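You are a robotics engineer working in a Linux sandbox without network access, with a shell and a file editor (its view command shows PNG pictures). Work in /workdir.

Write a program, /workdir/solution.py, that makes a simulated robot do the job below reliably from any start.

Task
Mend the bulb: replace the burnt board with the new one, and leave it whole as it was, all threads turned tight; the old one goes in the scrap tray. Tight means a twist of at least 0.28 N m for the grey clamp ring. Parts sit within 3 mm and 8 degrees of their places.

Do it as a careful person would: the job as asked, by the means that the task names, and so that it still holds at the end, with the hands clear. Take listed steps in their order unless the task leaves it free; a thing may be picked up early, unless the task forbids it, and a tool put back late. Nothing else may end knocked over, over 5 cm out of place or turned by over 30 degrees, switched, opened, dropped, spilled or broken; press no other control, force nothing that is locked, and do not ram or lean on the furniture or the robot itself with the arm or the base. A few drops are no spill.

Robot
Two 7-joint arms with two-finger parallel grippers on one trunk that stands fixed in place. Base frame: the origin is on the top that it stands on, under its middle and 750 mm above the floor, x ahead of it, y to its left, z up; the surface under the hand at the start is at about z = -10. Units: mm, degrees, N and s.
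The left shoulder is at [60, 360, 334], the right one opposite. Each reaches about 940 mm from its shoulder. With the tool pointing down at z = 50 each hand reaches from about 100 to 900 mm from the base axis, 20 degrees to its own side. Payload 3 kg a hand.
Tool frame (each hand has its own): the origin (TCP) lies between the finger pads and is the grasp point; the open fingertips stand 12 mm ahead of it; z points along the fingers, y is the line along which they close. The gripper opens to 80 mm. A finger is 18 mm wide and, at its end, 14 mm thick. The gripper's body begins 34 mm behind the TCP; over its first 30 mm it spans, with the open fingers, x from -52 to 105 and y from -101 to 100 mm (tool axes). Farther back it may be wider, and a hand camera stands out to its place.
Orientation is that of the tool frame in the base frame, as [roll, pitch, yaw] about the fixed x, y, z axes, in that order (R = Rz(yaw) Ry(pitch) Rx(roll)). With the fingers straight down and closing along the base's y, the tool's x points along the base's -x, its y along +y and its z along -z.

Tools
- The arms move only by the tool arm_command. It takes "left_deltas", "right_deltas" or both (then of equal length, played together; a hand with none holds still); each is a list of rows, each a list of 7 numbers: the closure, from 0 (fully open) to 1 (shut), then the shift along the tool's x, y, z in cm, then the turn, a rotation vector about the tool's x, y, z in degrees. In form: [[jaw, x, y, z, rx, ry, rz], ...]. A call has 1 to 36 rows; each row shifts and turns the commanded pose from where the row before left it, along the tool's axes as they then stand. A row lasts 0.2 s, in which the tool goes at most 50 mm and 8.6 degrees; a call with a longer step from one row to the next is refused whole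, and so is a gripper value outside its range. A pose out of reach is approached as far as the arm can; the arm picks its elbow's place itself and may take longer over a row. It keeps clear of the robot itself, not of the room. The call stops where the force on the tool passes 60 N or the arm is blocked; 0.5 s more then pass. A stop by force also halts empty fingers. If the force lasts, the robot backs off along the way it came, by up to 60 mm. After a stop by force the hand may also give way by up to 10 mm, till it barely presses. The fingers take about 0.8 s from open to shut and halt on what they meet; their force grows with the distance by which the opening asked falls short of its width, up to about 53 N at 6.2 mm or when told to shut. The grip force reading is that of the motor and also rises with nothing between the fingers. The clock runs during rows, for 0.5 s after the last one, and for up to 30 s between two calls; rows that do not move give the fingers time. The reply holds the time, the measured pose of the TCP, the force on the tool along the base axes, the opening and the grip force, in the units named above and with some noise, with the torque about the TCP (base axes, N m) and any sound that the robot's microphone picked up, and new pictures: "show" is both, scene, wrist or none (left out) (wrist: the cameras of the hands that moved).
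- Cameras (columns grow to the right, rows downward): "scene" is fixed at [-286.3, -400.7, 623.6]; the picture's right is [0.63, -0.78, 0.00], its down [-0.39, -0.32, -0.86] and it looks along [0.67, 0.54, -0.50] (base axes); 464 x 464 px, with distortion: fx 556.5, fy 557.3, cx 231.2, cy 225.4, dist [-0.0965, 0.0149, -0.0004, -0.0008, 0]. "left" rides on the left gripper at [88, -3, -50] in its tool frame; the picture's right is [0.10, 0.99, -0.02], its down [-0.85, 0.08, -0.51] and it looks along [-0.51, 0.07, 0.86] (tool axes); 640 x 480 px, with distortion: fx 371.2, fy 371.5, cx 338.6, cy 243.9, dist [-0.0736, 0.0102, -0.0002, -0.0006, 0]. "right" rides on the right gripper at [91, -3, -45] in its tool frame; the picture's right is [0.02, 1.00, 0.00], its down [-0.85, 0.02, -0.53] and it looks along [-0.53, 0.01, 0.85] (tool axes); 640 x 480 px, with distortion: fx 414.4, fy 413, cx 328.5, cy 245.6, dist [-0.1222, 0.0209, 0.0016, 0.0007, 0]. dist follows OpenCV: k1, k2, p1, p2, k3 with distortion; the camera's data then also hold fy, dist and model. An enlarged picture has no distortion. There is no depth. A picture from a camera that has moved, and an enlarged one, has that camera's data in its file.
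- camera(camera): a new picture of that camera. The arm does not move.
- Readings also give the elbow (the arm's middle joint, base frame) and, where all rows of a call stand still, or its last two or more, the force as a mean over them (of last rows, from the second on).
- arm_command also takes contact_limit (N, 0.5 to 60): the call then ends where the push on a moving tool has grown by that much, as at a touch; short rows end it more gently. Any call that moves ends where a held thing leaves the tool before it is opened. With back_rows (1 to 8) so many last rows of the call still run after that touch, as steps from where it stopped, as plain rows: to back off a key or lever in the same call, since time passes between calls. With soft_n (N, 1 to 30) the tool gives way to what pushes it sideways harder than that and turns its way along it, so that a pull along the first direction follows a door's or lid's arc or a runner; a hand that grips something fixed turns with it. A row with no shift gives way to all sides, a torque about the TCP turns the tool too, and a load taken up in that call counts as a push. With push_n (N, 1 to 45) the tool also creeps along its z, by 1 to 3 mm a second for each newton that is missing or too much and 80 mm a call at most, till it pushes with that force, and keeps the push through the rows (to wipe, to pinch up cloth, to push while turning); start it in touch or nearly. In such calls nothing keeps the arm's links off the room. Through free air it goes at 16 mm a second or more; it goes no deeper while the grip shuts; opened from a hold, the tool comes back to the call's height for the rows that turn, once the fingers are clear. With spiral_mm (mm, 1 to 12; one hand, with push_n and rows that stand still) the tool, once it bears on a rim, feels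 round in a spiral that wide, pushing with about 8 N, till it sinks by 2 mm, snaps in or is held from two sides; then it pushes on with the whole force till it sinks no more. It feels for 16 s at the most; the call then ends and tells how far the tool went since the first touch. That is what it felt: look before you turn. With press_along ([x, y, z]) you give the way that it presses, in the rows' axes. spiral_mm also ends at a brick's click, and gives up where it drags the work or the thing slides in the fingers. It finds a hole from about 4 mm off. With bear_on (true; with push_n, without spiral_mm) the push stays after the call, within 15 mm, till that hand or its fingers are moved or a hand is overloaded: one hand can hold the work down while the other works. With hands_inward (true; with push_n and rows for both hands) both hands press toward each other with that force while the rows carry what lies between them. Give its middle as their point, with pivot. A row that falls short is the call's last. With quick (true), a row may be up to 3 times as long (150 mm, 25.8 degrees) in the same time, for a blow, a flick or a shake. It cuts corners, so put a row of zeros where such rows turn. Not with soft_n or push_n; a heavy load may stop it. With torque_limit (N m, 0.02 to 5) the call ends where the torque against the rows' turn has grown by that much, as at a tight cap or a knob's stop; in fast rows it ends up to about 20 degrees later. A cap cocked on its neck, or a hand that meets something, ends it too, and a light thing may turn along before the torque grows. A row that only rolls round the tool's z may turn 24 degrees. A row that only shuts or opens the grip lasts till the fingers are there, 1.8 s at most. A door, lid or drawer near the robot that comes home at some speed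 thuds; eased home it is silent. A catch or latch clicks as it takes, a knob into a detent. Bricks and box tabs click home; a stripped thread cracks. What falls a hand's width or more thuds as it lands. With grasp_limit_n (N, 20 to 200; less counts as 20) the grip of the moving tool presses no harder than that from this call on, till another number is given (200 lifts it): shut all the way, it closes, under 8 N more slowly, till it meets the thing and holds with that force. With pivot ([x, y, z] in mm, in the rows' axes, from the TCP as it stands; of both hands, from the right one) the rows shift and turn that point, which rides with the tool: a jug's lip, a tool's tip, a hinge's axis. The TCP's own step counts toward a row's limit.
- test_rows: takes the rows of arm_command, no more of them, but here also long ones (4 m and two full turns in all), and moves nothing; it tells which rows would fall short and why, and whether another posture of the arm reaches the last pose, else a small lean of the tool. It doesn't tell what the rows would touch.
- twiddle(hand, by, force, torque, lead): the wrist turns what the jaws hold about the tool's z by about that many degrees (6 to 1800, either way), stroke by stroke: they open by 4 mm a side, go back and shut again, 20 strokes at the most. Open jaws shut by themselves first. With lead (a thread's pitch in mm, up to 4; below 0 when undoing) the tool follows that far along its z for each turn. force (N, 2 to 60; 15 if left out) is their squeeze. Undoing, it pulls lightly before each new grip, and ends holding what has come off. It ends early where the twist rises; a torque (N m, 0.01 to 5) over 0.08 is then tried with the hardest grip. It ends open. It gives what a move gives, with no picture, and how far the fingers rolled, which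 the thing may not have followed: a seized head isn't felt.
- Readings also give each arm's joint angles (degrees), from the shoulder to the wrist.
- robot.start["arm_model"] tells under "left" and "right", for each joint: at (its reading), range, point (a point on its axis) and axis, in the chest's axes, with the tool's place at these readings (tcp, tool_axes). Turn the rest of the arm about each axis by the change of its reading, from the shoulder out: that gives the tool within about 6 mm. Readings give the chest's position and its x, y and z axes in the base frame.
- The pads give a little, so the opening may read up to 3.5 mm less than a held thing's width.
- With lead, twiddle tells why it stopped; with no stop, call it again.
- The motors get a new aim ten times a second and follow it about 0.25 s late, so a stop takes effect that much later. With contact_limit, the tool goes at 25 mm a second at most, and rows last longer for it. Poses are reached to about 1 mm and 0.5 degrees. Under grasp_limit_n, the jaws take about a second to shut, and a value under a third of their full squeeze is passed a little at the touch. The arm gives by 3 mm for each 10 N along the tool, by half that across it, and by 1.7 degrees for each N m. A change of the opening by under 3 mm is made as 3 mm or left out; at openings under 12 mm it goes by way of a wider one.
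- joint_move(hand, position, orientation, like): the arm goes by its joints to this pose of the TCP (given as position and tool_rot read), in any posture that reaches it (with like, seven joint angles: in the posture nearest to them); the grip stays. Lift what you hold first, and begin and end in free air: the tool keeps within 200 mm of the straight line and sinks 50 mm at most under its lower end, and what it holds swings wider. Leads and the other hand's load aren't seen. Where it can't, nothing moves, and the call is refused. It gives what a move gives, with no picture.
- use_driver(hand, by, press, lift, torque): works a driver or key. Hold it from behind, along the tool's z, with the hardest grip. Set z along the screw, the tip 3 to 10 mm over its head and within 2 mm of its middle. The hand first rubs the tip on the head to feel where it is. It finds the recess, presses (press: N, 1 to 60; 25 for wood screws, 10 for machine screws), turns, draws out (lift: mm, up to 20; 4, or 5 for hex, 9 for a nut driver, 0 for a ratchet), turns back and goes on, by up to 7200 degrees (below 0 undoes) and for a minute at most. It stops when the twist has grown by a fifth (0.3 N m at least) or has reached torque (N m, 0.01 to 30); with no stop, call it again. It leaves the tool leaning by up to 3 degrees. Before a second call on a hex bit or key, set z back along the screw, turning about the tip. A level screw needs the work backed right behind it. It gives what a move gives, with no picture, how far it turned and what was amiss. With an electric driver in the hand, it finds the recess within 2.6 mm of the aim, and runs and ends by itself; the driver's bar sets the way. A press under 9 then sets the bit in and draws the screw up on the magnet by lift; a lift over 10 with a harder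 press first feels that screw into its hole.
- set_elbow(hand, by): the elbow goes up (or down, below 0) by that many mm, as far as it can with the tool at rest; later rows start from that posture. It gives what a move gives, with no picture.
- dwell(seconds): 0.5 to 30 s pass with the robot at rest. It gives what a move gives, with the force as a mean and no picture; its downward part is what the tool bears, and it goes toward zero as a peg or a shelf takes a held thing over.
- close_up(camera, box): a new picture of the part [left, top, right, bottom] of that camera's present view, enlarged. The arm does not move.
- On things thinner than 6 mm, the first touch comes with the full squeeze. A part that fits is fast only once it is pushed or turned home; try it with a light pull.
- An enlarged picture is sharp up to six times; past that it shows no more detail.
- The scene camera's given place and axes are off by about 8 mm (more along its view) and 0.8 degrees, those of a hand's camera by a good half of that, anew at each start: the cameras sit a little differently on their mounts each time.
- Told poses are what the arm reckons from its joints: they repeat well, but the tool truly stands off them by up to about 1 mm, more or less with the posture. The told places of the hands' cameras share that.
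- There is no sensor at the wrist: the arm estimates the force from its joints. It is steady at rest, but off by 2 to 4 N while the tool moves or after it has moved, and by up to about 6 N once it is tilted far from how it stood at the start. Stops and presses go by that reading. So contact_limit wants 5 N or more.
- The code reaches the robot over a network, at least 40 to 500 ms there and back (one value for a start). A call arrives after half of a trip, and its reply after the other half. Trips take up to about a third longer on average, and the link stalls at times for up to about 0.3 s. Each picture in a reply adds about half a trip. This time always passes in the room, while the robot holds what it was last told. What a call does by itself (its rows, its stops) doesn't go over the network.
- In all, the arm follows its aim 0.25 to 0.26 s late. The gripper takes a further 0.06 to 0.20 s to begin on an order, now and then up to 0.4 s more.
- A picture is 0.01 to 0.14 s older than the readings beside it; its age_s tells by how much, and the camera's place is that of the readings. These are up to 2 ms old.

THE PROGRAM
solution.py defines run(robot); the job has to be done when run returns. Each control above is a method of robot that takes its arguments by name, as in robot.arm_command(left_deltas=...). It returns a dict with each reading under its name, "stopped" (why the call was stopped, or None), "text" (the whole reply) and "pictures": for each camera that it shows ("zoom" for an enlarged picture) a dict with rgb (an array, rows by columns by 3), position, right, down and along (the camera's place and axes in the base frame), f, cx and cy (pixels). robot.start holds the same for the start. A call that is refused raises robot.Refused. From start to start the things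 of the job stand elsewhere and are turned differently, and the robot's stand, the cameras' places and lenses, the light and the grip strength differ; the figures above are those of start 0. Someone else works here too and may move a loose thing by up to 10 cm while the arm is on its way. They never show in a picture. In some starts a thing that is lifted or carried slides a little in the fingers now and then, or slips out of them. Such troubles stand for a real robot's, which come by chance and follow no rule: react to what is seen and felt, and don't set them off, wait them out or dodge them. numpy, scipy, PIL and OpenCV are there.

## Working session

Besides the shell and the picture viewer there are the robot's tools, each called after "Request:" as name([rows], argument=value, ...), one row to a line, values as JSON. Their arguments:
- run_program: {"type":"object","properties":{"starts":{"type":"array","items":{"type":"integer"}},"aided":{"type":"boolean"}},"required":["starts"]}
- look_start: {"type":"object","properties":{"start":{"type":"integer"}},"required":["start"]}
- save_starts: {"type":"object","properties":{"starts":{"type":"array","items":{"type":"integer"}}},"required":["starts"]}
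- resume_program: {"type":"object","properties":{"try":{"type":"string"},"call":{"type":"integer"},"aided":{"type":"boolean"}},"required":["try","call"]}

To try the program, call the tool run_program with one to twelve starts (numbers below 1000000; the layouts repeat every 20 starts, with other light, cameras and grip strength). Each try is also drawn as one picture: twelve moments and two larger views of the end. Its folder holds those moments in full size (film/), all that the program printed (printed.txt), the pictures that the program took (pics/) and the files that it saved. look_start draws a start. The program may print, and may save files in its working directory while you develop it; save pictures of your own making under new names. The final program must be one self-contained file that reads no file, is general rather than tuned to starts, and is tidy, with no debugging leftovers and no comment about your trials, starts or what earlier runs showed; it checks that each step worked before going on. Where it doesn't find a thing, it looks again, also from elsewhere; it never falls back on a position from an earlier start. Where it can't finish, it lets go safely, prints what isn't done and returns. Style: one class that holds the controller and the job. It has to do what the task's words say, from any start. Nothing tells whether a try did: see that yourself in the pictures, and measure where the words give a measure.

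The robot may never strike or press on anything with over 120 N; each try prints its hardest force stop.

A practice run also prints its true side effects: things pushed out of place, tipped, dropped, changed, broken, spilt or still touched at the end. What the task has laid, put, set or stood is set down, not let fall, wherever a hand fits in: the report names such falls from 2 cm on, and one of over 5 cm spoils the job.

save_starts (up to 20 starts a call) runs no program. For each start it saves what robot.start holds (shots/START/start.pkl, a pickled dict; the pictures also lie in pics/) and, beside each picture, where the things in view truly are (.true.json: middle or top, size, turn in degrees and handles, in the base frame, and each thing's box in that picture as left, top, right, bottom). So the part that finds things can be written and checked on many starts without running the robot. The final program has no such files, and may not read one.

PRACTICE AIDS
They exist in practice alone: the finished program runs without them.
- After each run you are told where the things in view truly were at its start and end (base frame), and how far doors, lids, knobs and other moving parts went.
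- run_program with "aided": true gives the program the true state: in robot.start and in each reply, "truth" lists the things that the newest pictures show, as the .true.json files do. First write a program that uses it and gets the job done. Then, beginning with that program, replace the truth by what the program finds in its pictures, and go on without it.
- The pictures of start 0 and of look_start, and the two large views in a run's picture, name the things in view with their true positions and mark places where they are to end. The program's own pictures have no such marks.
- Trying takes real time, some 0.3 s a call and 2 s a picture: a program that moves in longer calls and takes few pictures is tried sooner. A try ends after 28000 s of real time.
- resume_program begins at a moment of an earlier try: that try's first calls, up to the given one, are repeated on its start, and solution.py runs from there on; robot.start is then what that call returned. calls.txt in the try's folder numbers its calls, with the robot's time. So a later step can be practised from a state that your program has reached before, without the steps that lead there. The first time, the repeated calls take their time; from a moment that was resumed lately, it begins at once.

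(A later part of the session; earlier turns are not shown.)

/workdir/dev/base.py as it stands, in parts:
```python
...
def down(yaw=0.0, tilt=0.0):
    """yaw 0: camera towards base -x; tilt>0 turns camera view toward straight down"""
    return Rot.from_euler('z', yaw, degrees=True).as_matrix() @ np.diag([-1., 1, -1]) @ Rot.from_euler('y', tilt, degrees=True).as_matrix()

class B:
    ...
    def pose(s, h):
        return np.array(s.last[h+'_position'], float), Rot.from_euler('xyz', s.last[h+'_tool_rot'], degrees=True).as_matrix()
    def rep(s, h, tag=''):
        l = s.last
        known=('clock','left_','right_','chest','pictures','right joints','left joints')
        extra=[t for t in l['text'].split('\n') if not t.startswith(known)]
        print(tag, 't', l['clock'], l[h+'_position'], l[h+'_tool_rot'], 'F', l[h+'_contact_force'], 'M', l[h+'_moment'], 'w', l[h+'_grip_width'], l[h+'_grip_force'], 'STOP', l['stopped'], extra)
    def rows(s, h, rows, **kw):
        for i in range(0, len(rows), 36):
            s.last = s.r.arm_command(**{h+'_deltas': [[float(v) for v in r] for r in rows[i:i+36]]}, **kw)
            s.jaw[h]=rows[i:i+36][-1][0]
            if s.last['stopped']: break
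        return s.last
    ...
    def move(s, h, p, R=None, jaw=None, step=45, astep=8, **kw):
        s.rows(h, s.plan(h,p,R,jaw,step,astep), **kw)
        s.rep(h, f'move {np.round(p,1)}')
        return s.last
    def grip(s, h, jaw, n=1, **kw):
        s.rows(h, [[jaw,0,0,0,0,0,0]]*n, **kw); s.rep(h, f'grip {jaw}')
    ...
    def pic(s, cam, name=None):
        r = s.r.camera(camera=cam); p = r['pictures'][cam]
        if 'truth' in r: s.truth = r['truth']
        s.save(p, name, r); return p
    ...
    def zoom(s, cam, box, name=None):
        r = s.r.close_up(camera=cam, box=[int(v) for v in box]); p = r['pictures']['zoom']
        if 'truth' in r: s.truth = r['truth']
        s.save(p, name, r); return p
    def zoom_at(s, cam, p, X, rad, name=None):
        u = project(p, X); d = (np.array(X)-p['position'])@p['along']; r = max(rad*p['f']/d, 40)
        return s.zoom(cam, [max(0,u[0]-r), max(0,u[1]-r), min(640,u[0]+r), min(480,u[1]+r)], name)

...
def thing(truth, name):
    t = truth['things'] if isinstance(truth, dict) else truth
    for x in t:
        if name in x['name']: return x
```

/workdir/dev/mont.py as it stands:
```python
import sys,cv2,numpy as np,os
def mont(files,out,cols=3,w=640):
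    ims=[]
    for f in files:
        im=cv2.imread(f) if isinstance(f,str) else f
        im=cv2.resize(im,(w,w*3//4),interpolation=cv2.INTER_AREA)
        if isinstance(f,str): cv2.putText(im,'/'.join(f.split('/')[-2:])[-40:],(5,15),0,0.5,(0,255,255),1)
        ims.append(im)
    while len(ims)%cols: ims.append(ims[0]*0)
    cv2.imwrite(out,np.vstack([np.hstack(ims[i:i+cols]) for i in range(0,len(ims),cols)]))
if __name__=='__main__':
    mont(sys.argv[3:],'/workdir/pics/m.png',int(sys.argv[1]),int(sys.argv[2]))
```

```bash
cd /workdir/runs/006_start0 && python3 ../../dev/mont.py 3 640 r0.png r0z.png r1z.png r2z.png r3.png r4.png; head -9 printed.txt | cut -c1-700; tail -4 calls.txt
```

```text
move [348  76 170] t 38.1 [348.2, 76.0, 171.0] [179.8, 0.4, -150.2] F [-1.4, 0.5, 0.4] M [-0.12, -0.17, -0.04] w 59.1 26.8 STOP None []
move [230 -20 170] t 39.6 [230.2, -20.4, 170.0] [-179.9, -0.3, -149.9] F [-0.5, 1.1, 2.6] M [-0.12, -0.09, -0.1] w 59.1 26.7 STOP None []
move [230 -20  30] t 41.0 [229.5, -18.7, 30.5] [179.9, 0.0, -149.9] F [0.3, 0.7, 1.8] M [-0.02, -0.08, -0.02] w 59.1 26.8 STOP None []
move [230 -20   5] t 42.9 [229.6, -20.1, 18.2] [180.0, -0.1, -150.0] F [-0.2, -0.8, -0.2] M [0.11, -0.09, 0.11] w 59.1 26.8 STOP stopped in row 6 (right hand): the force on the tool changed by as much as was asked; the commanded pose now lies on the row's line, as far along as the tool got ["stopped in row 6 (right hand): the force on the tool changed by as much as was asked; the commanded pose now lies on the row's line, as far along as the tool got"]
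grip 0.0 t 43.9 [229.6, -20.1, 18.1] [180.0, -0.1, -150.0] F [-0.3, -0.5, 0.5] M [0.08, -0.09, 0.12] w 80.1 0.1 STOP None []
move [230 -20 170] t 45.4 [229.6, -19.6, 170.2] [179.9, 0.0, -150.0] F [-1.1, -0.8, -0.5] M [0.0, -0.13, 0.02] w 80.1 0.1 STOP None []
move [348  76 170] t 46.8 [350.0, 75.4, 170.0] [-179.9, -0.2, -150.3] F [-1.9, 0.8, 0.3] M [-0.1, -0.15, -0.01] w 80.1 0.0 STOP None []
move [348  76 125] t 47.8 [346.6, 76.0, 125.0] [179.9, 0.5, -149.8] F [-1.4, -0.7, 1.9] M [-0.01, -0.12, -0.04] w 80.1 0.1 STOP None []
[{'name': 'new board', 'centre': [148.0, -103.0, 1.0], 'size': [41.0, 41.0, 22.0], 'yaw': -15.0, 'tilt': 0, 'foot_top_z': [-10.0, 12.0]}, {'name': 'grey clamp ring', 'centre': [348.0, 76.0, 84.0], 'size': [52.0, 52.0, 17.0], 'yaw': -89.0, 'tilt': 0, 'foot_top_z': [75.0, 92.0]}, {'name': 'white bulb dome', 'centre': [230.0, -20.0, 15.0], 'size': [60.0, 60.0, 49.0], 'yaw': -90.0, 'tilt': 0, 'foot_top_z': [-10.0, 40.0]}, {'name': 'burnt board', 'centre': [348.0, 76.0, 91.0], 'size': [41.0, 41.0, 22.0], 'yaw': -89.0, 'tilt': 0, 'foot_top_z': [81.0, 102.0]}, {'name': 'spray bottle', 'centre': [339.0, 275.0, 125.0], 'size': [111.0, 58.0, 270.0], 'yaw': 62.0, 'tilt': 0, 'foot_top_z': [-10.0, 260.0]
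66 66.7 s arm_command
67 67.7 s arm_command
68 119.8 s twiddle
69 119.9 s camera
```

View /workdir/pics/m.png

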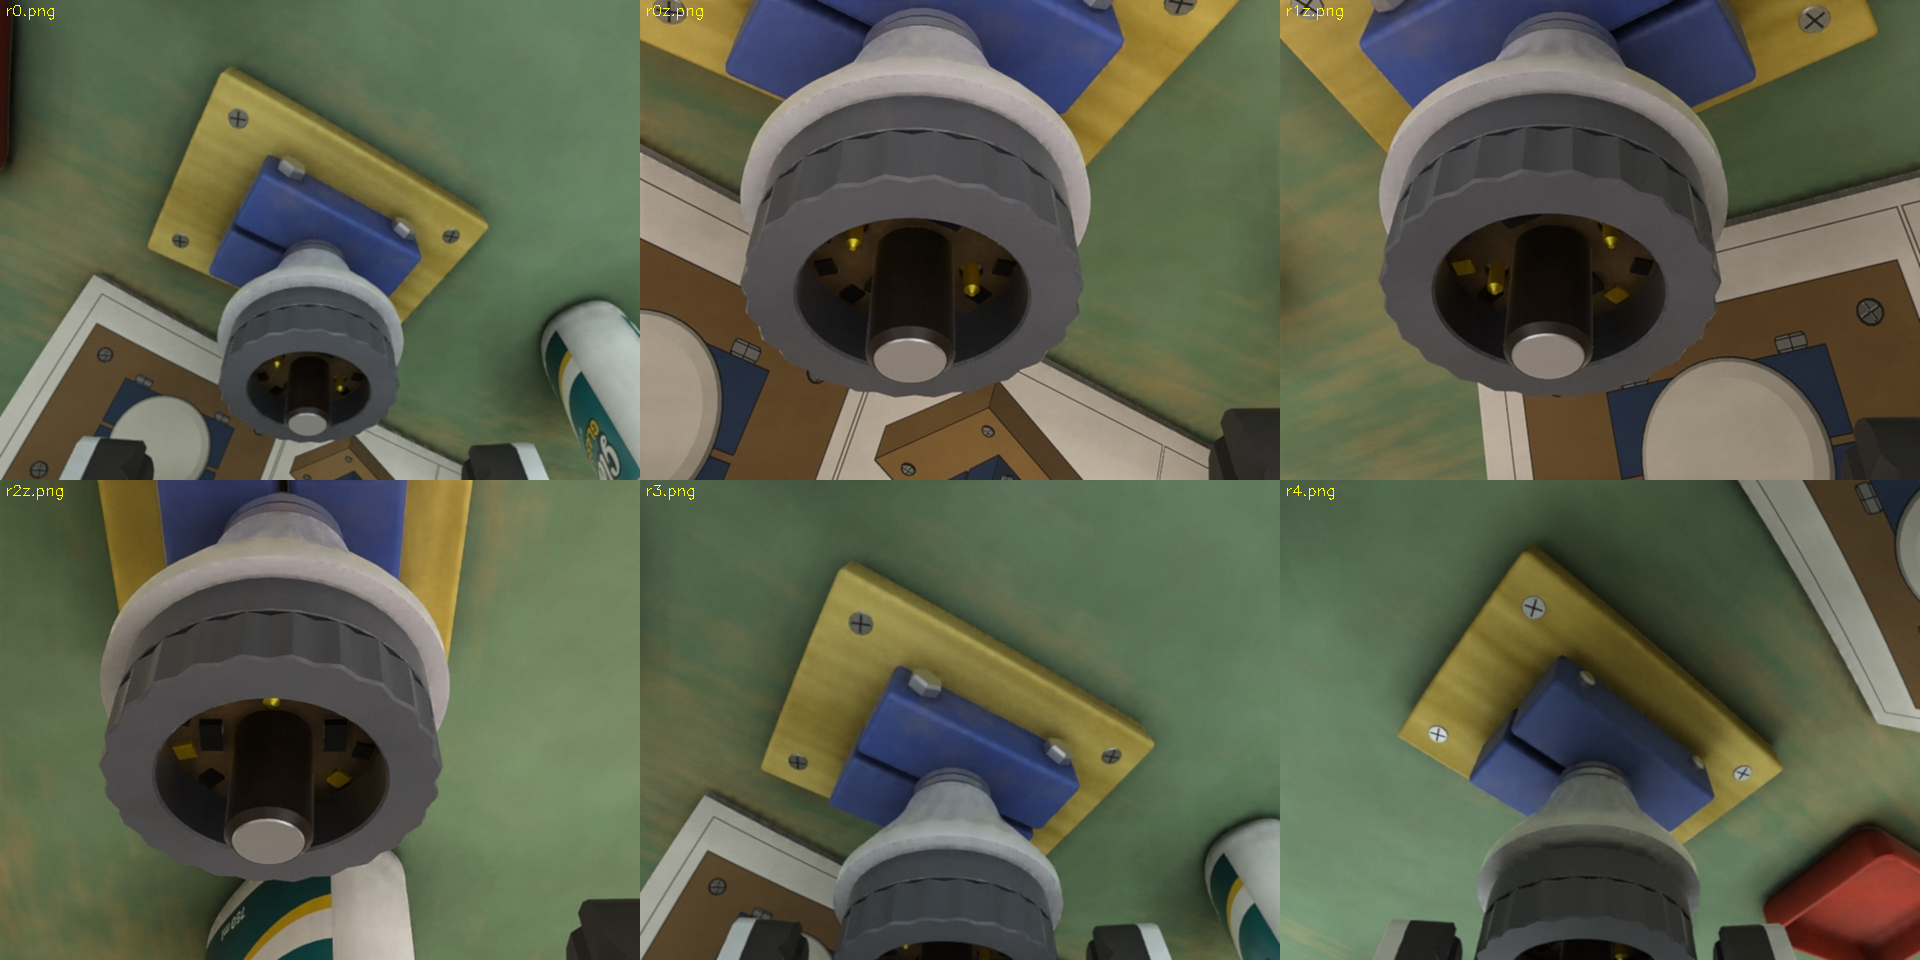

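```bash
cd /workdir && cat > dev/e4.py <<'EOF'
def run(robot):
    b = B(robot); h='right'
    x,y=348,76
    b.move(h,[x,y,97],down(120))
    b.move(h,[x,y,97],down(-15))
    for k in range(10):
        b.grip(h,1.0,grasp_limit_n=200)
        b.rows(h,[[1,0,0,-0.15*15/360,0,0,-15]]*6); b.rep(h,'turn')
        z0=b.pose(h)[0][2]
        b.rows(h,[[1,0,0,-0.15,0,0,0]]*2); b.rep(h,'pull')
        b.pic(h); print(thing(b.truth,'ring'))
        if b.pose(h)[0][2]-z0>1.8: break
        b.rows(h,[[1,0,0,0.15,0,0,0]]*2)
        b.grip(h,0.2)
        b.rows(h,[[0.2,0,0,0,0,0,15]]*6)
    R=down(30)
    b.move(h,[x,y,130],step=5)
    b.move(h,[x,y,170],R)
    b.pic(h,'s0')
    b.move(h,[230,100,170],R)
    b.move(h,[230,100,20],R)
    b.move(h,[230,100,-5],R,step=3,contact_limit=6)
    b.grip(h,0.0)
    b.move(h,[230,100,50],R)
    p=b.pic(h,'s1'); b.zoom_at(h,p,[230,100,0],36,'s1z');print(thing(b.truth,'ring'))
    b.move(h,[230,100,170],R)
    b.move(h,[x,y,170],R)
    R=down(1)
    b.move(h,[x,y,125],R)
    p=b.pic(h,'s2'); b.zoom_at(h,p,[x,y,85],36,'s2z')
    b.grip(h,0.6)
    b.move(h,[x,y,102],R,step=5,contact_limit=8)
    b.grip(h,1.0,grasp_limit_n=30)
    b.pic(h,'s3')
    for i in range(4):
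        b.rows(h,[[1,0,0,-0.2,0,0,0]]); b.rep(h,'pull')
    b.move(h,[x,y,135],R,step=5,contact_limit=30)
    p=b.pic(h,'s4'); print(thing(b.truth,'burnt')); b.zoom_at(h,p,[x,y,81],36,'s4z')
    b.zoom(h,[200,300,440,480],'s4y')
EOF
cat dev/base.py dev/e4.py > solution.py
```

```text
(no output)
```

Request:
resume_program(try="runs/006_start0", call=69, aided=true)

```text
start 0: the program ran to its end; ended at 158 s after 33 calls; force stops 0; side effects: led board old is still touched; picture: runs/007_start0/film.png
truly, at the start (base frame, mm): new board middle [219.0, -33.0, 1.0], turned -15.0 degrees; white bulb dome middle [348.0, 76.0, 99.0], turned -89.0 degrees; leaflet middle [561.0, 184.0, 123.0], turned -98.0 degrees; spray bottle middle [339.0, 275.0, 125.0], turned 62.0 degrees; frosted plastic cup middle [396.0, -324.0, 53.0], turned 87.0 degrees
truly, at the end (base frame, mm): new board middle [148.0, -103.0, 1.0], turned -15.0 degrees; grey clamp ring middle [230.0, 100.0, -1.0], turned -37.0 degrees; white bulb dome middle [230.0, -20.0, 15.0], turned -90.0 degrees; burnt board middle [348.0, 76.0, 125.0], turned -89.0 degrees; spray bottle middle [339.0, 275.0, 125.0], turned 62.0 degrees; leaflet middle [561.0, 184.0, 123.0], turned -98.0 degrees; scrap tray middle [368.0, -128.0, 3.0], turned -81.0 degrees; copper armature middle [441.0, 562.0, 49.0], turned -155.0 degrees
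 21.1] [180.0, 0.1, -149.8] F [0.0, 0.6, 0.9] M [0.0, -0.06, 0.06] w 51.3 53.1 STOP None []
move [230 100  -5] t 140.4 [230.6, 99.6, 9.4] [180.0, 0.0, -149.8] F [-1.4, 1.1, 1.7] M [-0.21, -0.01, -0.09] w 51.3 52.6 STOP stopped in row 6 (right hand): the force on the tool changed by as much as was asked; the commanded pose now lies on the row's line, as far along as the tool got ["stopped in row 6 (right hand): the force on the tool changed by as much as was asked; the commanded pose now lies on the row's line, as far along as the tool got"]
grip 0.0 t 141.7 [230.6, 99.6, 9.3] [180.0, 0.0, -150.3] F [-0.8, 0.6, 1.8] M [-0.17, 0.05, -0.03] w 80.1 0.1 STOP None []
move [230 100  50] t 142.5 [229.3, 99.2, 49.9] [-180.0, 0.1, -149.8] F [-1.6, 0.1, 1.8] M [0.03, -0.14, -0.02] w 80.1 0.1 STOP None []
{'name': 'grey clamp ring', 'centre': [230.0, 100.0, -1.0], 'size': [52.0, 52.0, 17.0], 'yaw': -37.0, 'tilt': 0, 'foot_top_z': [-10.0, 8.0]}
move [230 100 170] t 144.2 [230.5, 101.3, 170.6] [-180.0, 0.1, -149.9] F [-1.5, 1.1, 0.8] M [-0.08, -0.23, -0.06] w 80.1 0.0 STOP None []
move [348  76 170] t 145.6 [348.1, 75.2, 169.4] [-179.9, -0.1, -150.2] F [-1.1, -0.2, 1.9] M [0.04, -0.23, 0.08] w 80.1 0.1 STOP None []
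move [348  76 125] t 147.0 [347.7, 76.3, 125.3] [180.0, 0.2, -179.0] F [0.0, -1.9, 2.2] M [0.11, 0.04, 0.1] w 80.1 0.0 STOP None []
grip 0.6 t 148.7 [347.6, 76.4, 125.1] [-179.9, 0.1, -179.0] F [0.2, -1.6, 1.4] M [0.02, 0.05, 0.08] w 31.8 0.1 STOP None []
move [348  76 102] t 150.4 [348.0, 75.9, 101.6] [-179.9, 0.0, -179.0] F [0.6, 0.1, 1.1] M [-0.04, 0.0, 0.07] w 31.8 0.1 STOP None []
grip 1.0 t 152.2 [348.0, 75.8, 101.7] [-179.9, 0.1, -179.0] F [0.7, 0.4, 1.2] M [-0.06, 0.01, 0.08] w 12.0 21.7 STOP None []
pull t 153.3 [348.2, 76.0, 104.0] [-179.9, 0.1, -179.1] F [-0.8, 0.0, 0.7] M [-0.01, -0.21, 0.07] w 12.0 21.8 STOP None []
pull t 154.1 [348.3, 75.6, 106.0] [-179.9, 0.1, -179.1] F [-1.2, -0.2, 1.3] M [0.03, -0.16, 0.02] w 11.7 31.4 STOP None []
pull t 155.0 [348.4, 75.7, 107.7] [-179.9, 0.1, -179.1] F [-0.6, 2.2, 0.8] M [-0.19, -0.17, -0.03] w 11.7 31.1 STOP None []
pull t 155.8 [348.3, 75.5, 109.7] [-179.9, 0.1, -179.1] F [0.5, 1.4, 0.8] M [-0.18, 0.0, -0.04] w 11.7 30.7 STOP None []
move [348  76 135] t 157.7 [348.4, 76.1, 135.3] [179.6, -0.2, -179.1] F [-1.7, 0.2, 0.8] M [0.03, -0.1, 0.02] w 11.7 31.1 STOP None []
{'name': 'burnt board', 'centre': [348.0, 76.0, 125.0], 'size': [41.0, 41.0, 22.0], 'yaw': -89.0, 'tilt': 0, 'foot_top_z': [114.0, 136.0]}
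```

```bash
cd /workdir/runs/007_start0 && python3 ../../dev/mont.py 3 640 s0.png s1z.png s2z.png s3.png s4.png s4z.png; head -9 printed.txt | cut -c1-200; tail -4 calls.txt
```

```text
move [348  76  97] t 123.3 [348.2, 76.1, 97.5] [179.9, 0.0, -60.4] F [-1.6, 0.3, 1.3] M [-0.01, -0.24, 0.03] w 64.8 0.2 STOP None []
move [348  76  97] t 127.3 [347.9, 76.8, 97.0] [179.8, -0.1, 165.1] F [-1.2, 0.9, 0.8] M [-0.06, -0.27, 0.06] w 64.8 0.1 STOP None []
grip 1.0 t 128.9 [347.9, 76.2, 96.9] [180.0, -0.1, 165.2] F [-0.8, 1.4, -0.3] M [-0.14, -0.22, 0.1] w 51.3 53.2 STOP None []
turn t 130.8 [347.7, 76.6, 97.8] [180.0, 0.0, -104.6] F [-2.1, -0.3, 1.4] M [-0.04, -0.22, -0.07] w 51.3 52.8 STOP None []
pull t 131.8 [347.5, 76.7, 100.5] [-179.9, 0.0, -104.6] F [-1.1, 0.2, 0.6] M [-0.03, -0.17, -0.16] w 51.3 53.8 STOP None []
{'name': 'grey clamp ring', 'centre': [348.0, 77.0, 90.0], 'size': [52.0, 52.0, 17.0], 'yaw': 9.0, 'tilt': 0, 'foot_top_z': [81.0, 99.0]}
move [348  76 130] t 133.9 [348.1, 75.5, 130.5] [-179.9, 0.0, -104.6] F [0.3, 0.8, 0.4] M [-0.17, -0.02, -0.15] w 51.3 52.5 STOP None []
move [348  76 170] t 135.7 [348.4, 76.5, 170.1] [179.8, 0.0, -149.7] F [-1.0, 0.6, 0.1] M [-0.13, -0.18, -0.01] w 51.3 52.7 STOP None []
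move [230 100 170] t 137.2 [229.9, 100.6, 169.2] [179.9, -0.1, -150.3] F [-0.2, 0.4, 0.7] M [-0.08, 0.0, 0.02] w 51.3 52.5 STOP None []
99 157.7 s arm_command
100 157.8 s camera
101 158.0 s close_up
102 158.3 s close_up
```

View /workdir/pics/m.png

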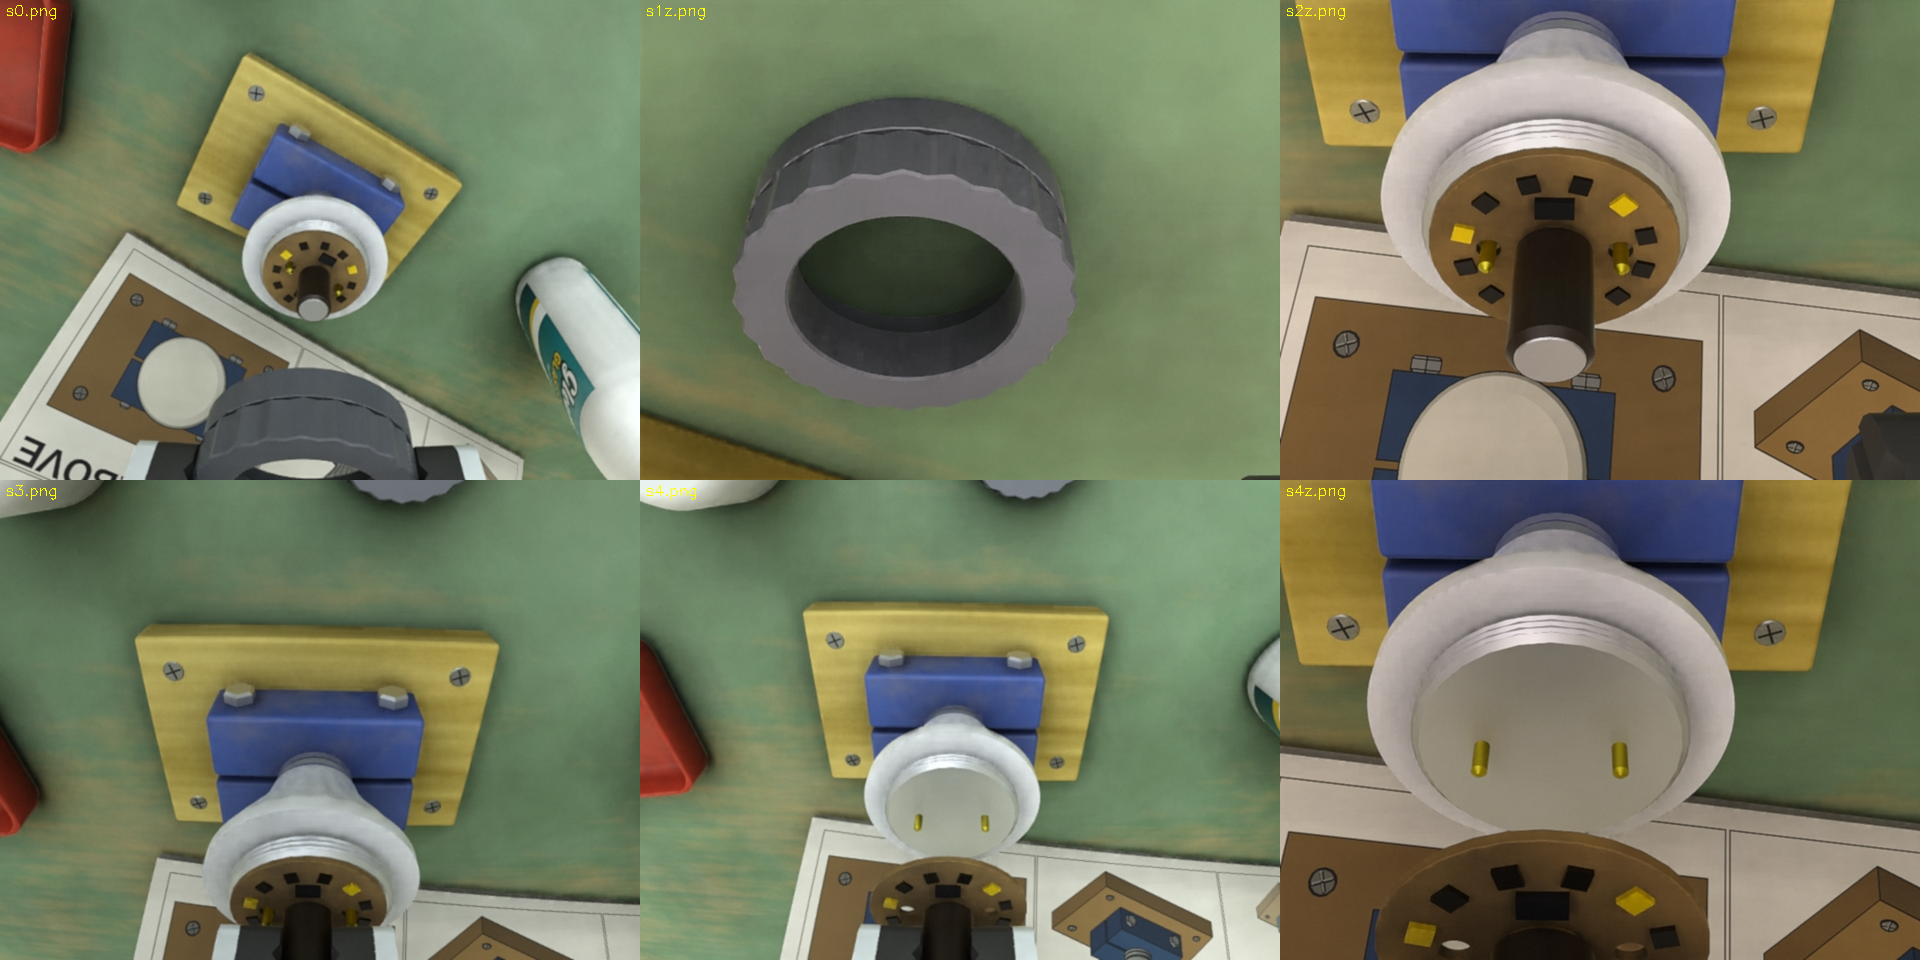

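```bash
cd /workdir && sed -i "s/'STOP', l\['stopped'\], extra/'STOP' if l['stopped'] else '', [e[:90] for e in extra]/" dev/base.py && cat > dev/e5.py <<'EOF'
def run(robot):
    b = B(robot); h='right'
    x,y=348,76
    R=down(9)
    b.move(h,[x,y,170],R)
    b.move(h,[368,-128,170],R)
    b.pic(h,'t0')
    b.move(h,[368,-128,40],R)
    b.move(h,[368,-128,5],R,step=3,contact_limit=6)
    b.grip(h,0.7)
    b.move(h,[368,-128,100],R); b.pic(h,'t1')
    b.move(h,[368,-128,170],R)
    nx,ny=148,-103
    b.move(h,[nx+60,ny+30,170],down(75))
    b.move(h,[nx,ny,170],down(75))
    print(b.last['text'])
    for k,yaw in enumerate((75,165,210,165,75,-15,-60,75)):
        b.move(h,[nx,ny,60],down(yaw)); print(b.last[h+'_joint angles'])
        if k in (3,4,7): continue
        p=b.pic(h,f'n{k}'); b.zoom_at(h,p,[nx,ny,0],26,f'n{k}z')
    print(thing(b.truth,'new board'))
EOF
cat dev/base.py dev/e5.py > solution.py
```

```text
(no output)
```

Request:
resume_program(try="runs/007_start0", call=102, aided=true)

```text
start 0: the program ran to its end; ended at 195 s after 29 calls; force stops 0; side effects: none; picture: runs/008_start0/film.png
truly, at the start (base frame, mm): new board middle [219.0, -33.0, 1.0], turned -15.0 degrees; white bulb dome middle [348.0, 76.0, 99.0], turned -89.0 degrees; leaflet middle [561.0, 184.0, 123.0], turned -98.0 degrees; spray bottle middle [339.0, 275.0, 125.0], turned 62.0 degrees; frosted plastic cup middle [396.0, -324.0, 53.0], turned 87.0 degrees
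truly, at the end (base frame, mm): new board middle [148.0, -103.0, 1.0], turned -15.0 degrees; grey clamp ring middle [230.0, 100.0, -1.0], turned -37.0 degrees; white bulb dome middle [230.0, -20.0, 15.0], turned -90.0 degrees; scrap tray middle [368.0, -128.0, 3.0], turned -81.0 degrees; spray bottle middle [339.0, 275.0, 125.0], turned 62.0 degrees; copper armature middle [441.0, 562.0, 49.0], turned -155.0 degrees; leaflet middle [561.0, 184.0, 123.0], turned -98.0 degrees
M [0.09, -0.28, -0.05] w 23.7 0.1  []
move [ 148 -103  170] t 172.6 [148.0, -103.6, 170.3] [179.6, 0.0, -105.2] F [-2.1, 1.2, 0.8] M [-0.1, -0.31, 0.1] w 23.7 0.0  []
clock: 172.6
left_position: [399.7, 449.6, 399.4]
left_tool_rot: [180.0, 0.0, 180.0]
left_contact_force: [-1.0, -0.7, -0.1]
left_moment: [-0.07, 0.23, 0.0]
left_grip_width: 80.1
left_grip_force: 0.0
left_joint angles: [0.2, -38.8, -12.2, 143.9, -7.9, 74.4, -7.3]
left_elbow: [-75.0, 377.8, 631.1]
right_position: [148.0, -103.6, 170.3]
right_tool_rot: [179.6, 0.0, -105.2]
right_contact_force: [-2.1, 1.2, 0.8]
right_moment: [-0.1, -0.31, 0.1]
right_grip_width: 23.7
right_grip_force: 0.0
right_joint angles: [26.4, -51.8, 60.8, 173.8, 57.2, 55.3, -42.0]
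right_elbow: [-171.9, -395.0, 561.1]
right joints allow a turn about the tool's z of: [170.0, -160.0]
chest position: [0.1, 0.1, 334.1]
chest axes: [[1.0, -0.0001, -0.0001], [0.0001, 1.0, 0.0], [0.0001, 0.0, 1.0]]
move [ 148 -103   60] t 173.9 [148.4, -103.1, 60.0] [-180.0, 0.0, -104.6] F [-1.5, 0.5, 1.1] M [-0.19, -0.22, -0.04] w 23.7 0.1  []
[-7.1, -31.0, 103.6, 168.6, 84.4, 30.2, -60.2]
move [ 148 -103   60] t 177.4 [148.2, -102.2, 60.0] [179.9, 0.1, -15.1] F [-0.7, 0.1, 0.3] M [-0.14, -0.17, -0.11] w 23.7 0.1  []
[-10.9, -24.0, 105.4, 168.9, 79.8, 23.6, -148.0]
move [ 148 -103   60] t 179.7 [148.1, -103.2, 60.0] [-179.8, -0.2, 30.0] F [-0.4, -0.1, 1.9] M [-0.04, -0.05, -0.13] w 23.7 0.0  []
[-14.1, -18.9, 107.7, 169.5, 76.9, 18.4, -191.7]
move [ 148 -103   60] t 182.0 [148.2, -103.5, 59.7] [179.9, 0.1, -15.1] F [-1.0, -0.4, 1.1] M [-0.05, 0.0, -0.05] w 23.7 0.1  []
[-10.8, -24.3, 105.5, 168.9, 80.3, 23.9, -148.2]
move [ 148 -103   60] t 185.0 [147.9, -103.5, 59.7] [-179.6, -0.2, -105.4] F [-1.0, -0.4, 0.6] M [-0.04, -0.06, -0.03] w 23.7 0.1  []
[-6.9, -31.6, 103.9, 168.6, 84.2, 30.4, -58.8]
move [ 148 -103   60] t 188.0 [148.0, -103.6, 60.1] [179.7, 0.0, 165.0] F [0.2, 0.7, 1.3] M [-0.07, -0.01, 0.02] w 23.7 0.0  []
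[-5.2, -35.3, 103.0, 168.6, 87.1, 34.2, 29.3]
move [ 148 -103   60] t 190.4 [148.0, -102.0, 59.5] [-179.9, -0.2, 120.2] F [0.3, -0.2, 1.5] M [-0.04, -0.05, 0.05] w 23.7 0.1  []
[-5.2, -36.7, 103.1, 168.3, 87.3, 35.8, 74.2]
move [ 148 -103   60] t 194.8 [148.1, -103.1, 59.9] [180.0, -0.4, -104.7] F [-0.8, 0.8, 1.2] M [-0.15, -0.04, -0.06] w 23.7 0.0  []
[-7.4, -30.7, 103.7, 168.6, 83.3, 30.1, -59.3]
{'name': 'new board', 'centre': [148.0, -103.0, 1.0], 'size': [41.0, 41.0, 22.0], 'yaw': -15.0, 'tilt': 0, 'foot_top_z': [-10.0, 12.0]}
```

```bash
cd /workdir/runs/008_start0 && python3 ../../dev/mont.py 3 640 t1.png n0z.png n1z.png n2z.png n5z.png n6z.png; head -9 printed.txt | cut -c1-200; tail -2 calls.txt
```

```text
move [348  76 170] t 159.4 [348.6, 77.0, 170.4] [-179.7, -0.2, -170.7] F [-1.0, 0.4, -0.2] M [-0.04, -0.24, -0.09] w 11.7 30.9  []
move [ 368 -128  170] t 161.1 [367.7, -128.6, 169.2] [179.9, 0.1, -171.0] F [-0.3, -0.1, 2.1] M [-0.07, -0.01, -0.11] w 11.7 30.8  []
move [ 368 -128   40] t 162.6 [367.6, -127.9, 40.5] [179.9, 0.2, -171.0] F [-0.8, 0.8, 1.4] M [0.0, -0.13, -0.06] w 11.7 30.8  []
move [ 368 -128    5] t 165.3 [368.2, -128.0, 15.0] [179.9, 0.2, -171.0] F [-0.3, 0.0, 2.4] M [-0.03, 0.01, -0.02] w 11.7 30.9 STOP ['stopped in row 10 (right hand): the force on the tool changed by a
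grip 0.7 t 166.3 [368.2, -127.9, 14.9] [-179.8, -0.2, -171.0] F [-0.5, 0.0, 2.2] M [-0.04, -0.07, 0.05] w 23.7 0.1  []
move [ 368 -128  100] t 167.3 [367.6, -127.9, 100.0] [179.9, 0.3, -171.0] F [-0.6, 0.9, -0.5] M [-0.13, -0.19, 0.08] w 23.7 0.1  []
move [ 368 -128  170] t 168.6 [367.8, -128.2, 170.5] [180.0, 0.0, -171.1] F [-0.2, 1.5, 0.1] M [-0.2, -0.04, 0.04] w 23.7 0.1  []
move [208 -73 170] t 171.1 [208.3, -73.1, 169.9] [-179.9, 0.0, -104.9] F [-0.7, -1.1, 1.4] M [0.09, -0.28, -0.05] w 23.7 0.1  []
move [ 148 -103  170] t 172.6 [148.0, -103.6, 170.3] [179.6, 0.0, -105.2] F [-2.1, 1.2, 0.8] M [-0.1, -0.31, 0.1] w 23.7 0.0  []
130 190.7 s close_up
131 194.8 s arm_command
```

View /workdir/pics/m.png

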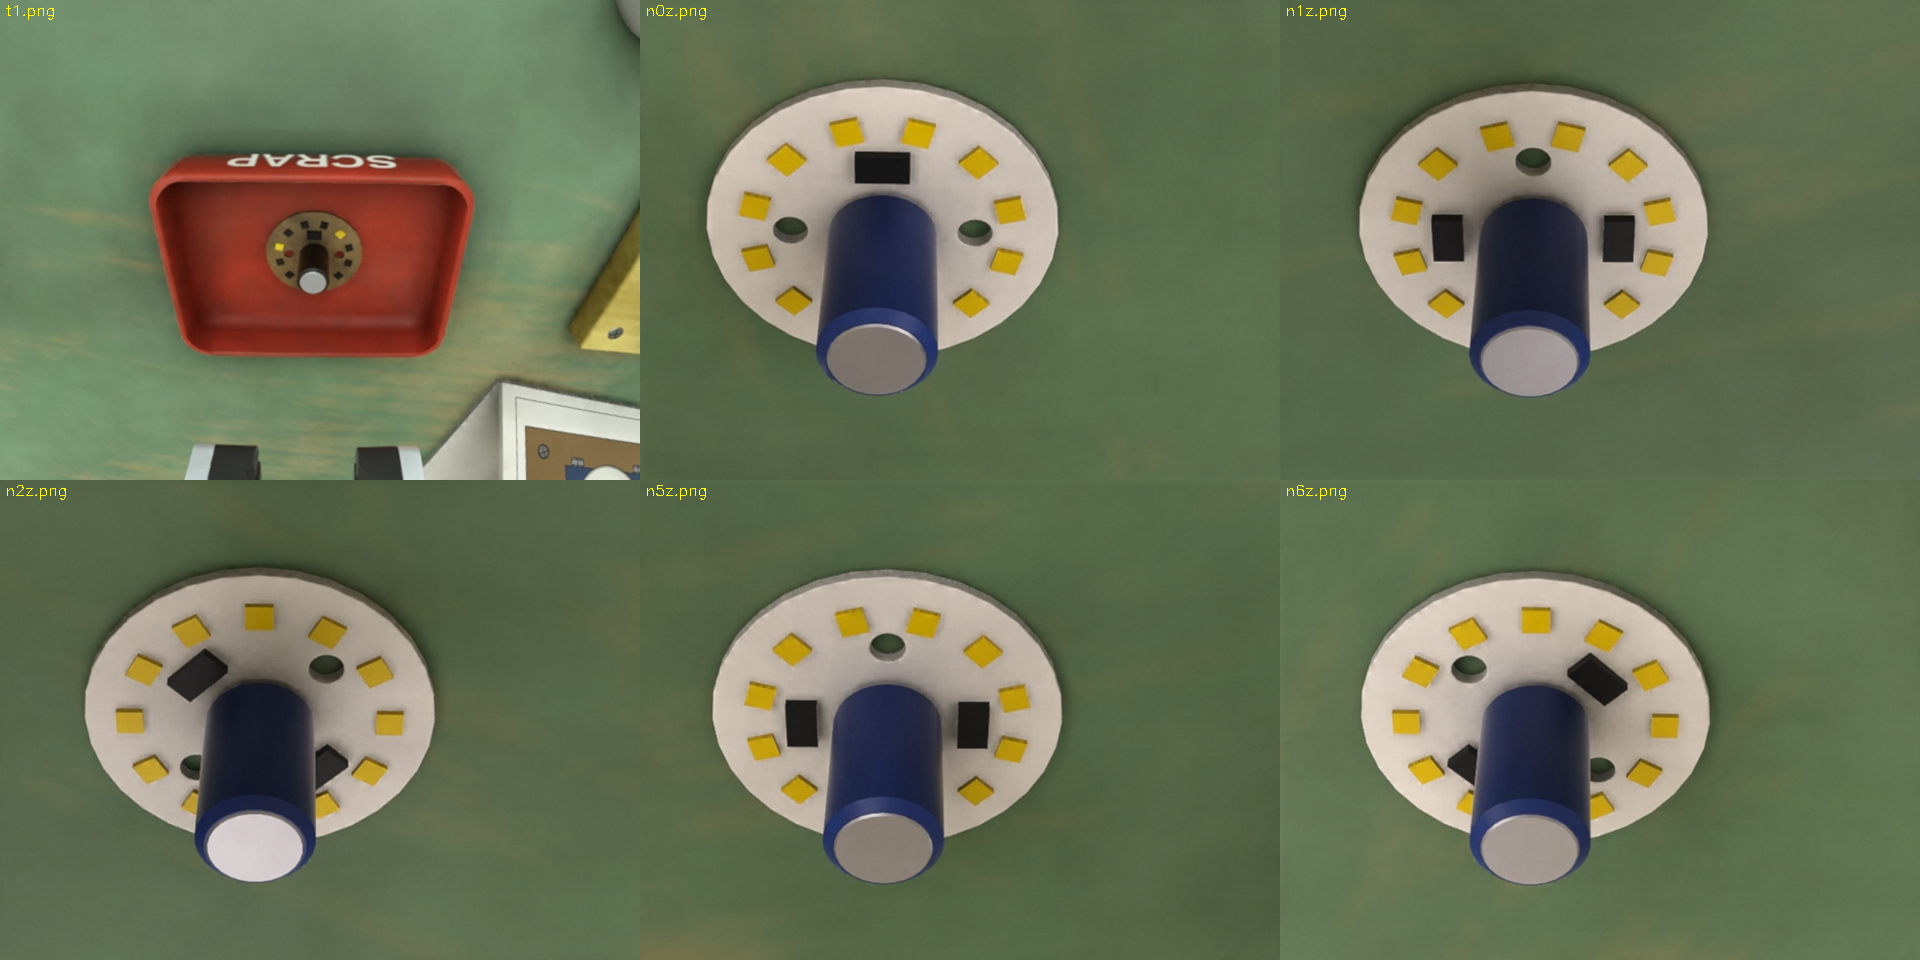

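```bash
cd /workdir && cat > dev/e6.py <<'EOF'
def run(robot):
    b = B(robot); h='right'
    x,y=348,76
    nx,ny=148,-103
    b.move(h,[nx,ny,13],down(75),step=10)
    b.grip(h,1.0,grasp_limit_n=40)
    b.move(h,[nx,ny,60],down(75),step=20)
    p=b.pic(h,'h0'); b.zoom(h,[200,320,420,480],'h0z')
    b.move(h,[nx,ny,170],down(75))
    R=down(1)
    b.move(h,[x,y,170],R)
    b.move(h,[x,y,120],R,step=15)
    p=b.pic(h,'h1'); b.zoom(h,[200,320,420,480],'h1z'); print(thing(b.truth,'new board'))
    b.move(h,[x,y,95],R,step=1.5,contact_limit=6)
    p=b.pic(h,'h2'); b.zoom(h,[200,320,420,480],'h2z'); print(thing(b.truth,'new board'))
    b.grip(h,0.6)
    b.move(h,[x,y,170],R,jaw=0)
    R=down(30)
    b.move(h,[230,100,170],R)
    b.move(h,[230,100,40],R)
    b.move(h,[230,100,8],R,step=10)
    b.grip(h,1.0,grasp_limit_n=200)
    b.move(h,[230,100,170],R)
    R=down(110)
    b.move(h,[x,y,170],R)
    b.move(h,[x,y,115],R,step=15)
    b.move(h,[x,y,90],R,step=1.5,contact_limit=6)
    b.pic(h,'k0');print(thing(b.truth,'ring'))
    b.rows(h,[[1,0,0,0.1,0,0,0]]); b.rep(h,'press')
    for k in range(9):
        b.grip(h,1.0)
        b.rows(h,[[1,0,0,0.15*10/360,0,0,10]]*12,torque_limit=0.5); b.rep(h,'turn')
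        st=b.last['stopped']
        b.pic(h); print(thing(b.truth,'ring'))
        if st: print(b.last['text']); break
        b.grip(h,0.2)
        b.rows(h,[[0.2,0,0,0,0,0,-20]]*6)
    for i in range(3):
        b.rows(h,[[1,0,0,0,0,0,0]]*3); b.rep(h,'rest')
EOF
cat dev/base.py dev/e6.py > solution.py
```

```text
(no output)
```

Request:
resume_program(try="runs/008_start0", call=131, aided=true)

```text
start 0: the program ran to its end; ended at 292 s after 66 calls; force stops 0; side effects: bulb ring is still touched; picture: runs/009_start0/film.png
truly, at the start (base frame, mm): new board middle [219.0, -33.0, 1.0], turned -15.0 degrees; white bulb dome middle [348.0, 76.0, 99.0], turned -89.0 degrees; leaflet middle [561.0, 184.0, 123.0], turned -98.0 degrees; spray bottle middle [339.0, 275.0, 125.0], turned 62.0 degrees; frosted plastic cup middle [396.0, -324.0, 53.0], turned 87.0 degrees
truly, at the end (base frame, mm): new board middle [348.0, 76.0, 91.0], turned -89.0 degrees; grey clamp ring middle [348.0, 76.0, 83.0], turned -99.0 degrees; white bulb dome middle [230.0, -20.0, 15.0], turned -90.0 degrees; burnt board middle [368.0, -128.0, 5.0], turned -81.0 degrees; scrap tray top [368.0, -128.0, -6.0], turned -81.0 degrees; spray bottle middle [339.0, 275.0, 125.0], turned 62.0 degrees; scrap tray middle [368.0, -128.0, 3.0], turned -81.0 degrees; leaflet middle [561.0, 184.0, 123.0], turned -98.0 degrees; copper armature middle [441.0, 562.0, 49.0], turned -155.0 degrees
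273.4 [347.1, 76.4, 95.8] [179.7, -0.1, 170.3] F [-1.5, 3.0, 2.4] M [0.06, -0.06, 0.08] w 50.7 52.5  []
{'name': 'grey clamp ring', 'centre': [348.0, 76.0, 84.0], 'size': [52.0, 52.0, 17.0], 'yaw': 43.0, 'tilt': 0, 'foot_top_z': [75.0, 93.0]}
grip 0.2 t 274.8 [348.2, 75.7, 95.9] [-179.7, -0.1, 170.3] F [-0.4, 0.0, 1.1] M [-0.04, -0.11, -0.07] w 63.6 0.1  []
grip 1.0 t 278.4 [348.2, 75.6, 96.5] [179.7, -0.2, -69.6] F [0.7, 1.1, 1.7] M [-0.23, -0.04, 0.03] w 51.0 52.8  []
turn t 281.5 [346.9, 76.6, 96.0] [179.7, -0.3, 169.8] F [-3.7, 3.9, 1.8] M [0.01, -0.19, -0.01] w 51.0 52.3  []
{'name': 'grey clamp ring', 'centre': [348.0, 76.0, 83.0], 'size': [52.0, 52.0, 17.0], 'yaw': -78.0, 'tilt': 0, 'foot_top_z': [75.0, 92.0]}
grip 0.2 t 283.3 [346.9, 76.6, 96.0] [179.6, -0.3, 169.7] F [-0.6, 0.0, 1.9] M [-0.09, -0.2, 0.02] w 63.9 0.0  []
grip 1.0 t 286.7 [348.1, 75.4, 96.2] [180.0, 0.0, -69.8] F [-1.3, 0.0, -0.3] M [0.0, -0.27, 0.03] w 50.4 52.6  []
turn t 288.0 [347.8, 75.5, 96.2] [179.9, 0.1, -88.9] F [-1.4, 2.0, 1.9] M [-0.18, -0.25, -0.62] w 50.4 51.9 STOP ['stopped in row 4 (right hand): the torque grew by the amount asked; the commanded pose is ']
{'name': 'grey clamp ring', 'centre': [348.0, 76.0, 83.0], 'size': [52.0, 52.0, 17.0], 'yaw': -99.0, 'tilt': 0, 'foot_top_z': [75.0, 92.0]}
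clock: 288.0
left_position: [399.7, 449.8, 399.4]
left_tool_rot: [180.0, 0.0, 180.0]
left_contact_force: [0.9, 0.0, -0.5]
left_moment: [-0.16, 0.19, 0.1]
left_grip_width: 80.1
left_grip_force: 0.0
left_joint angles: [0.1, -38.8, -12.2, 143.9, -7.9, 74.4, -7.3]
left_elbow: [-75.1, 377.9, 630.9]
right_position: [347.8, 75.5, 96.2]
right_tool_rot: [179.9, 0.1, -88.9]
right_contact_force: [-1.4, 2.0, 1.9]
right_moment: [-0.18, -0.25, -0.62]
right_grip_width: 50.4
right_grip_force: 51.9
right_joint angles: [-68.0, -33.1, 127.2, 129.9, 45.5, 37.7, -65.7]
right_elbow: [39.9, -137.1, 571.0]
right joints allow a turn about the tool's z of: [170.0, -160.0]
chest position: [0.1, 0.1, 334.1]
chest axes: [[1.0, 0.0, 0.0], [0.0, 1.0, 0.0], [0.0, 0.0, 1.0]]
stopped in row 4 (right hand): the torque grew by the amount asked; the commanded pose is now the measured one
rest t 289.5 [347.8, 75.2, 96.1] [-180.0, 0.1, -88.2] F [0.9, 1.5, 1.6] M [-0.18, 0.58, -0.15] w 50.4 52.3  []
rest t 290.7 [347.8, 75.2, 96.0] [-180.0, 0.0, -88.0] F [0.9, 1.3, 1.6] M [-0.23, 0.59, -0.07] w 50.4 52.7  []
rest t 292.0 [347.8, 75.2, 96.0] [-180.0, 0.0, -87.9] F [-2.6, -0.4, 1.5] M [-0.08, -0.9, 0.1] w 50.4 52.0  []
```

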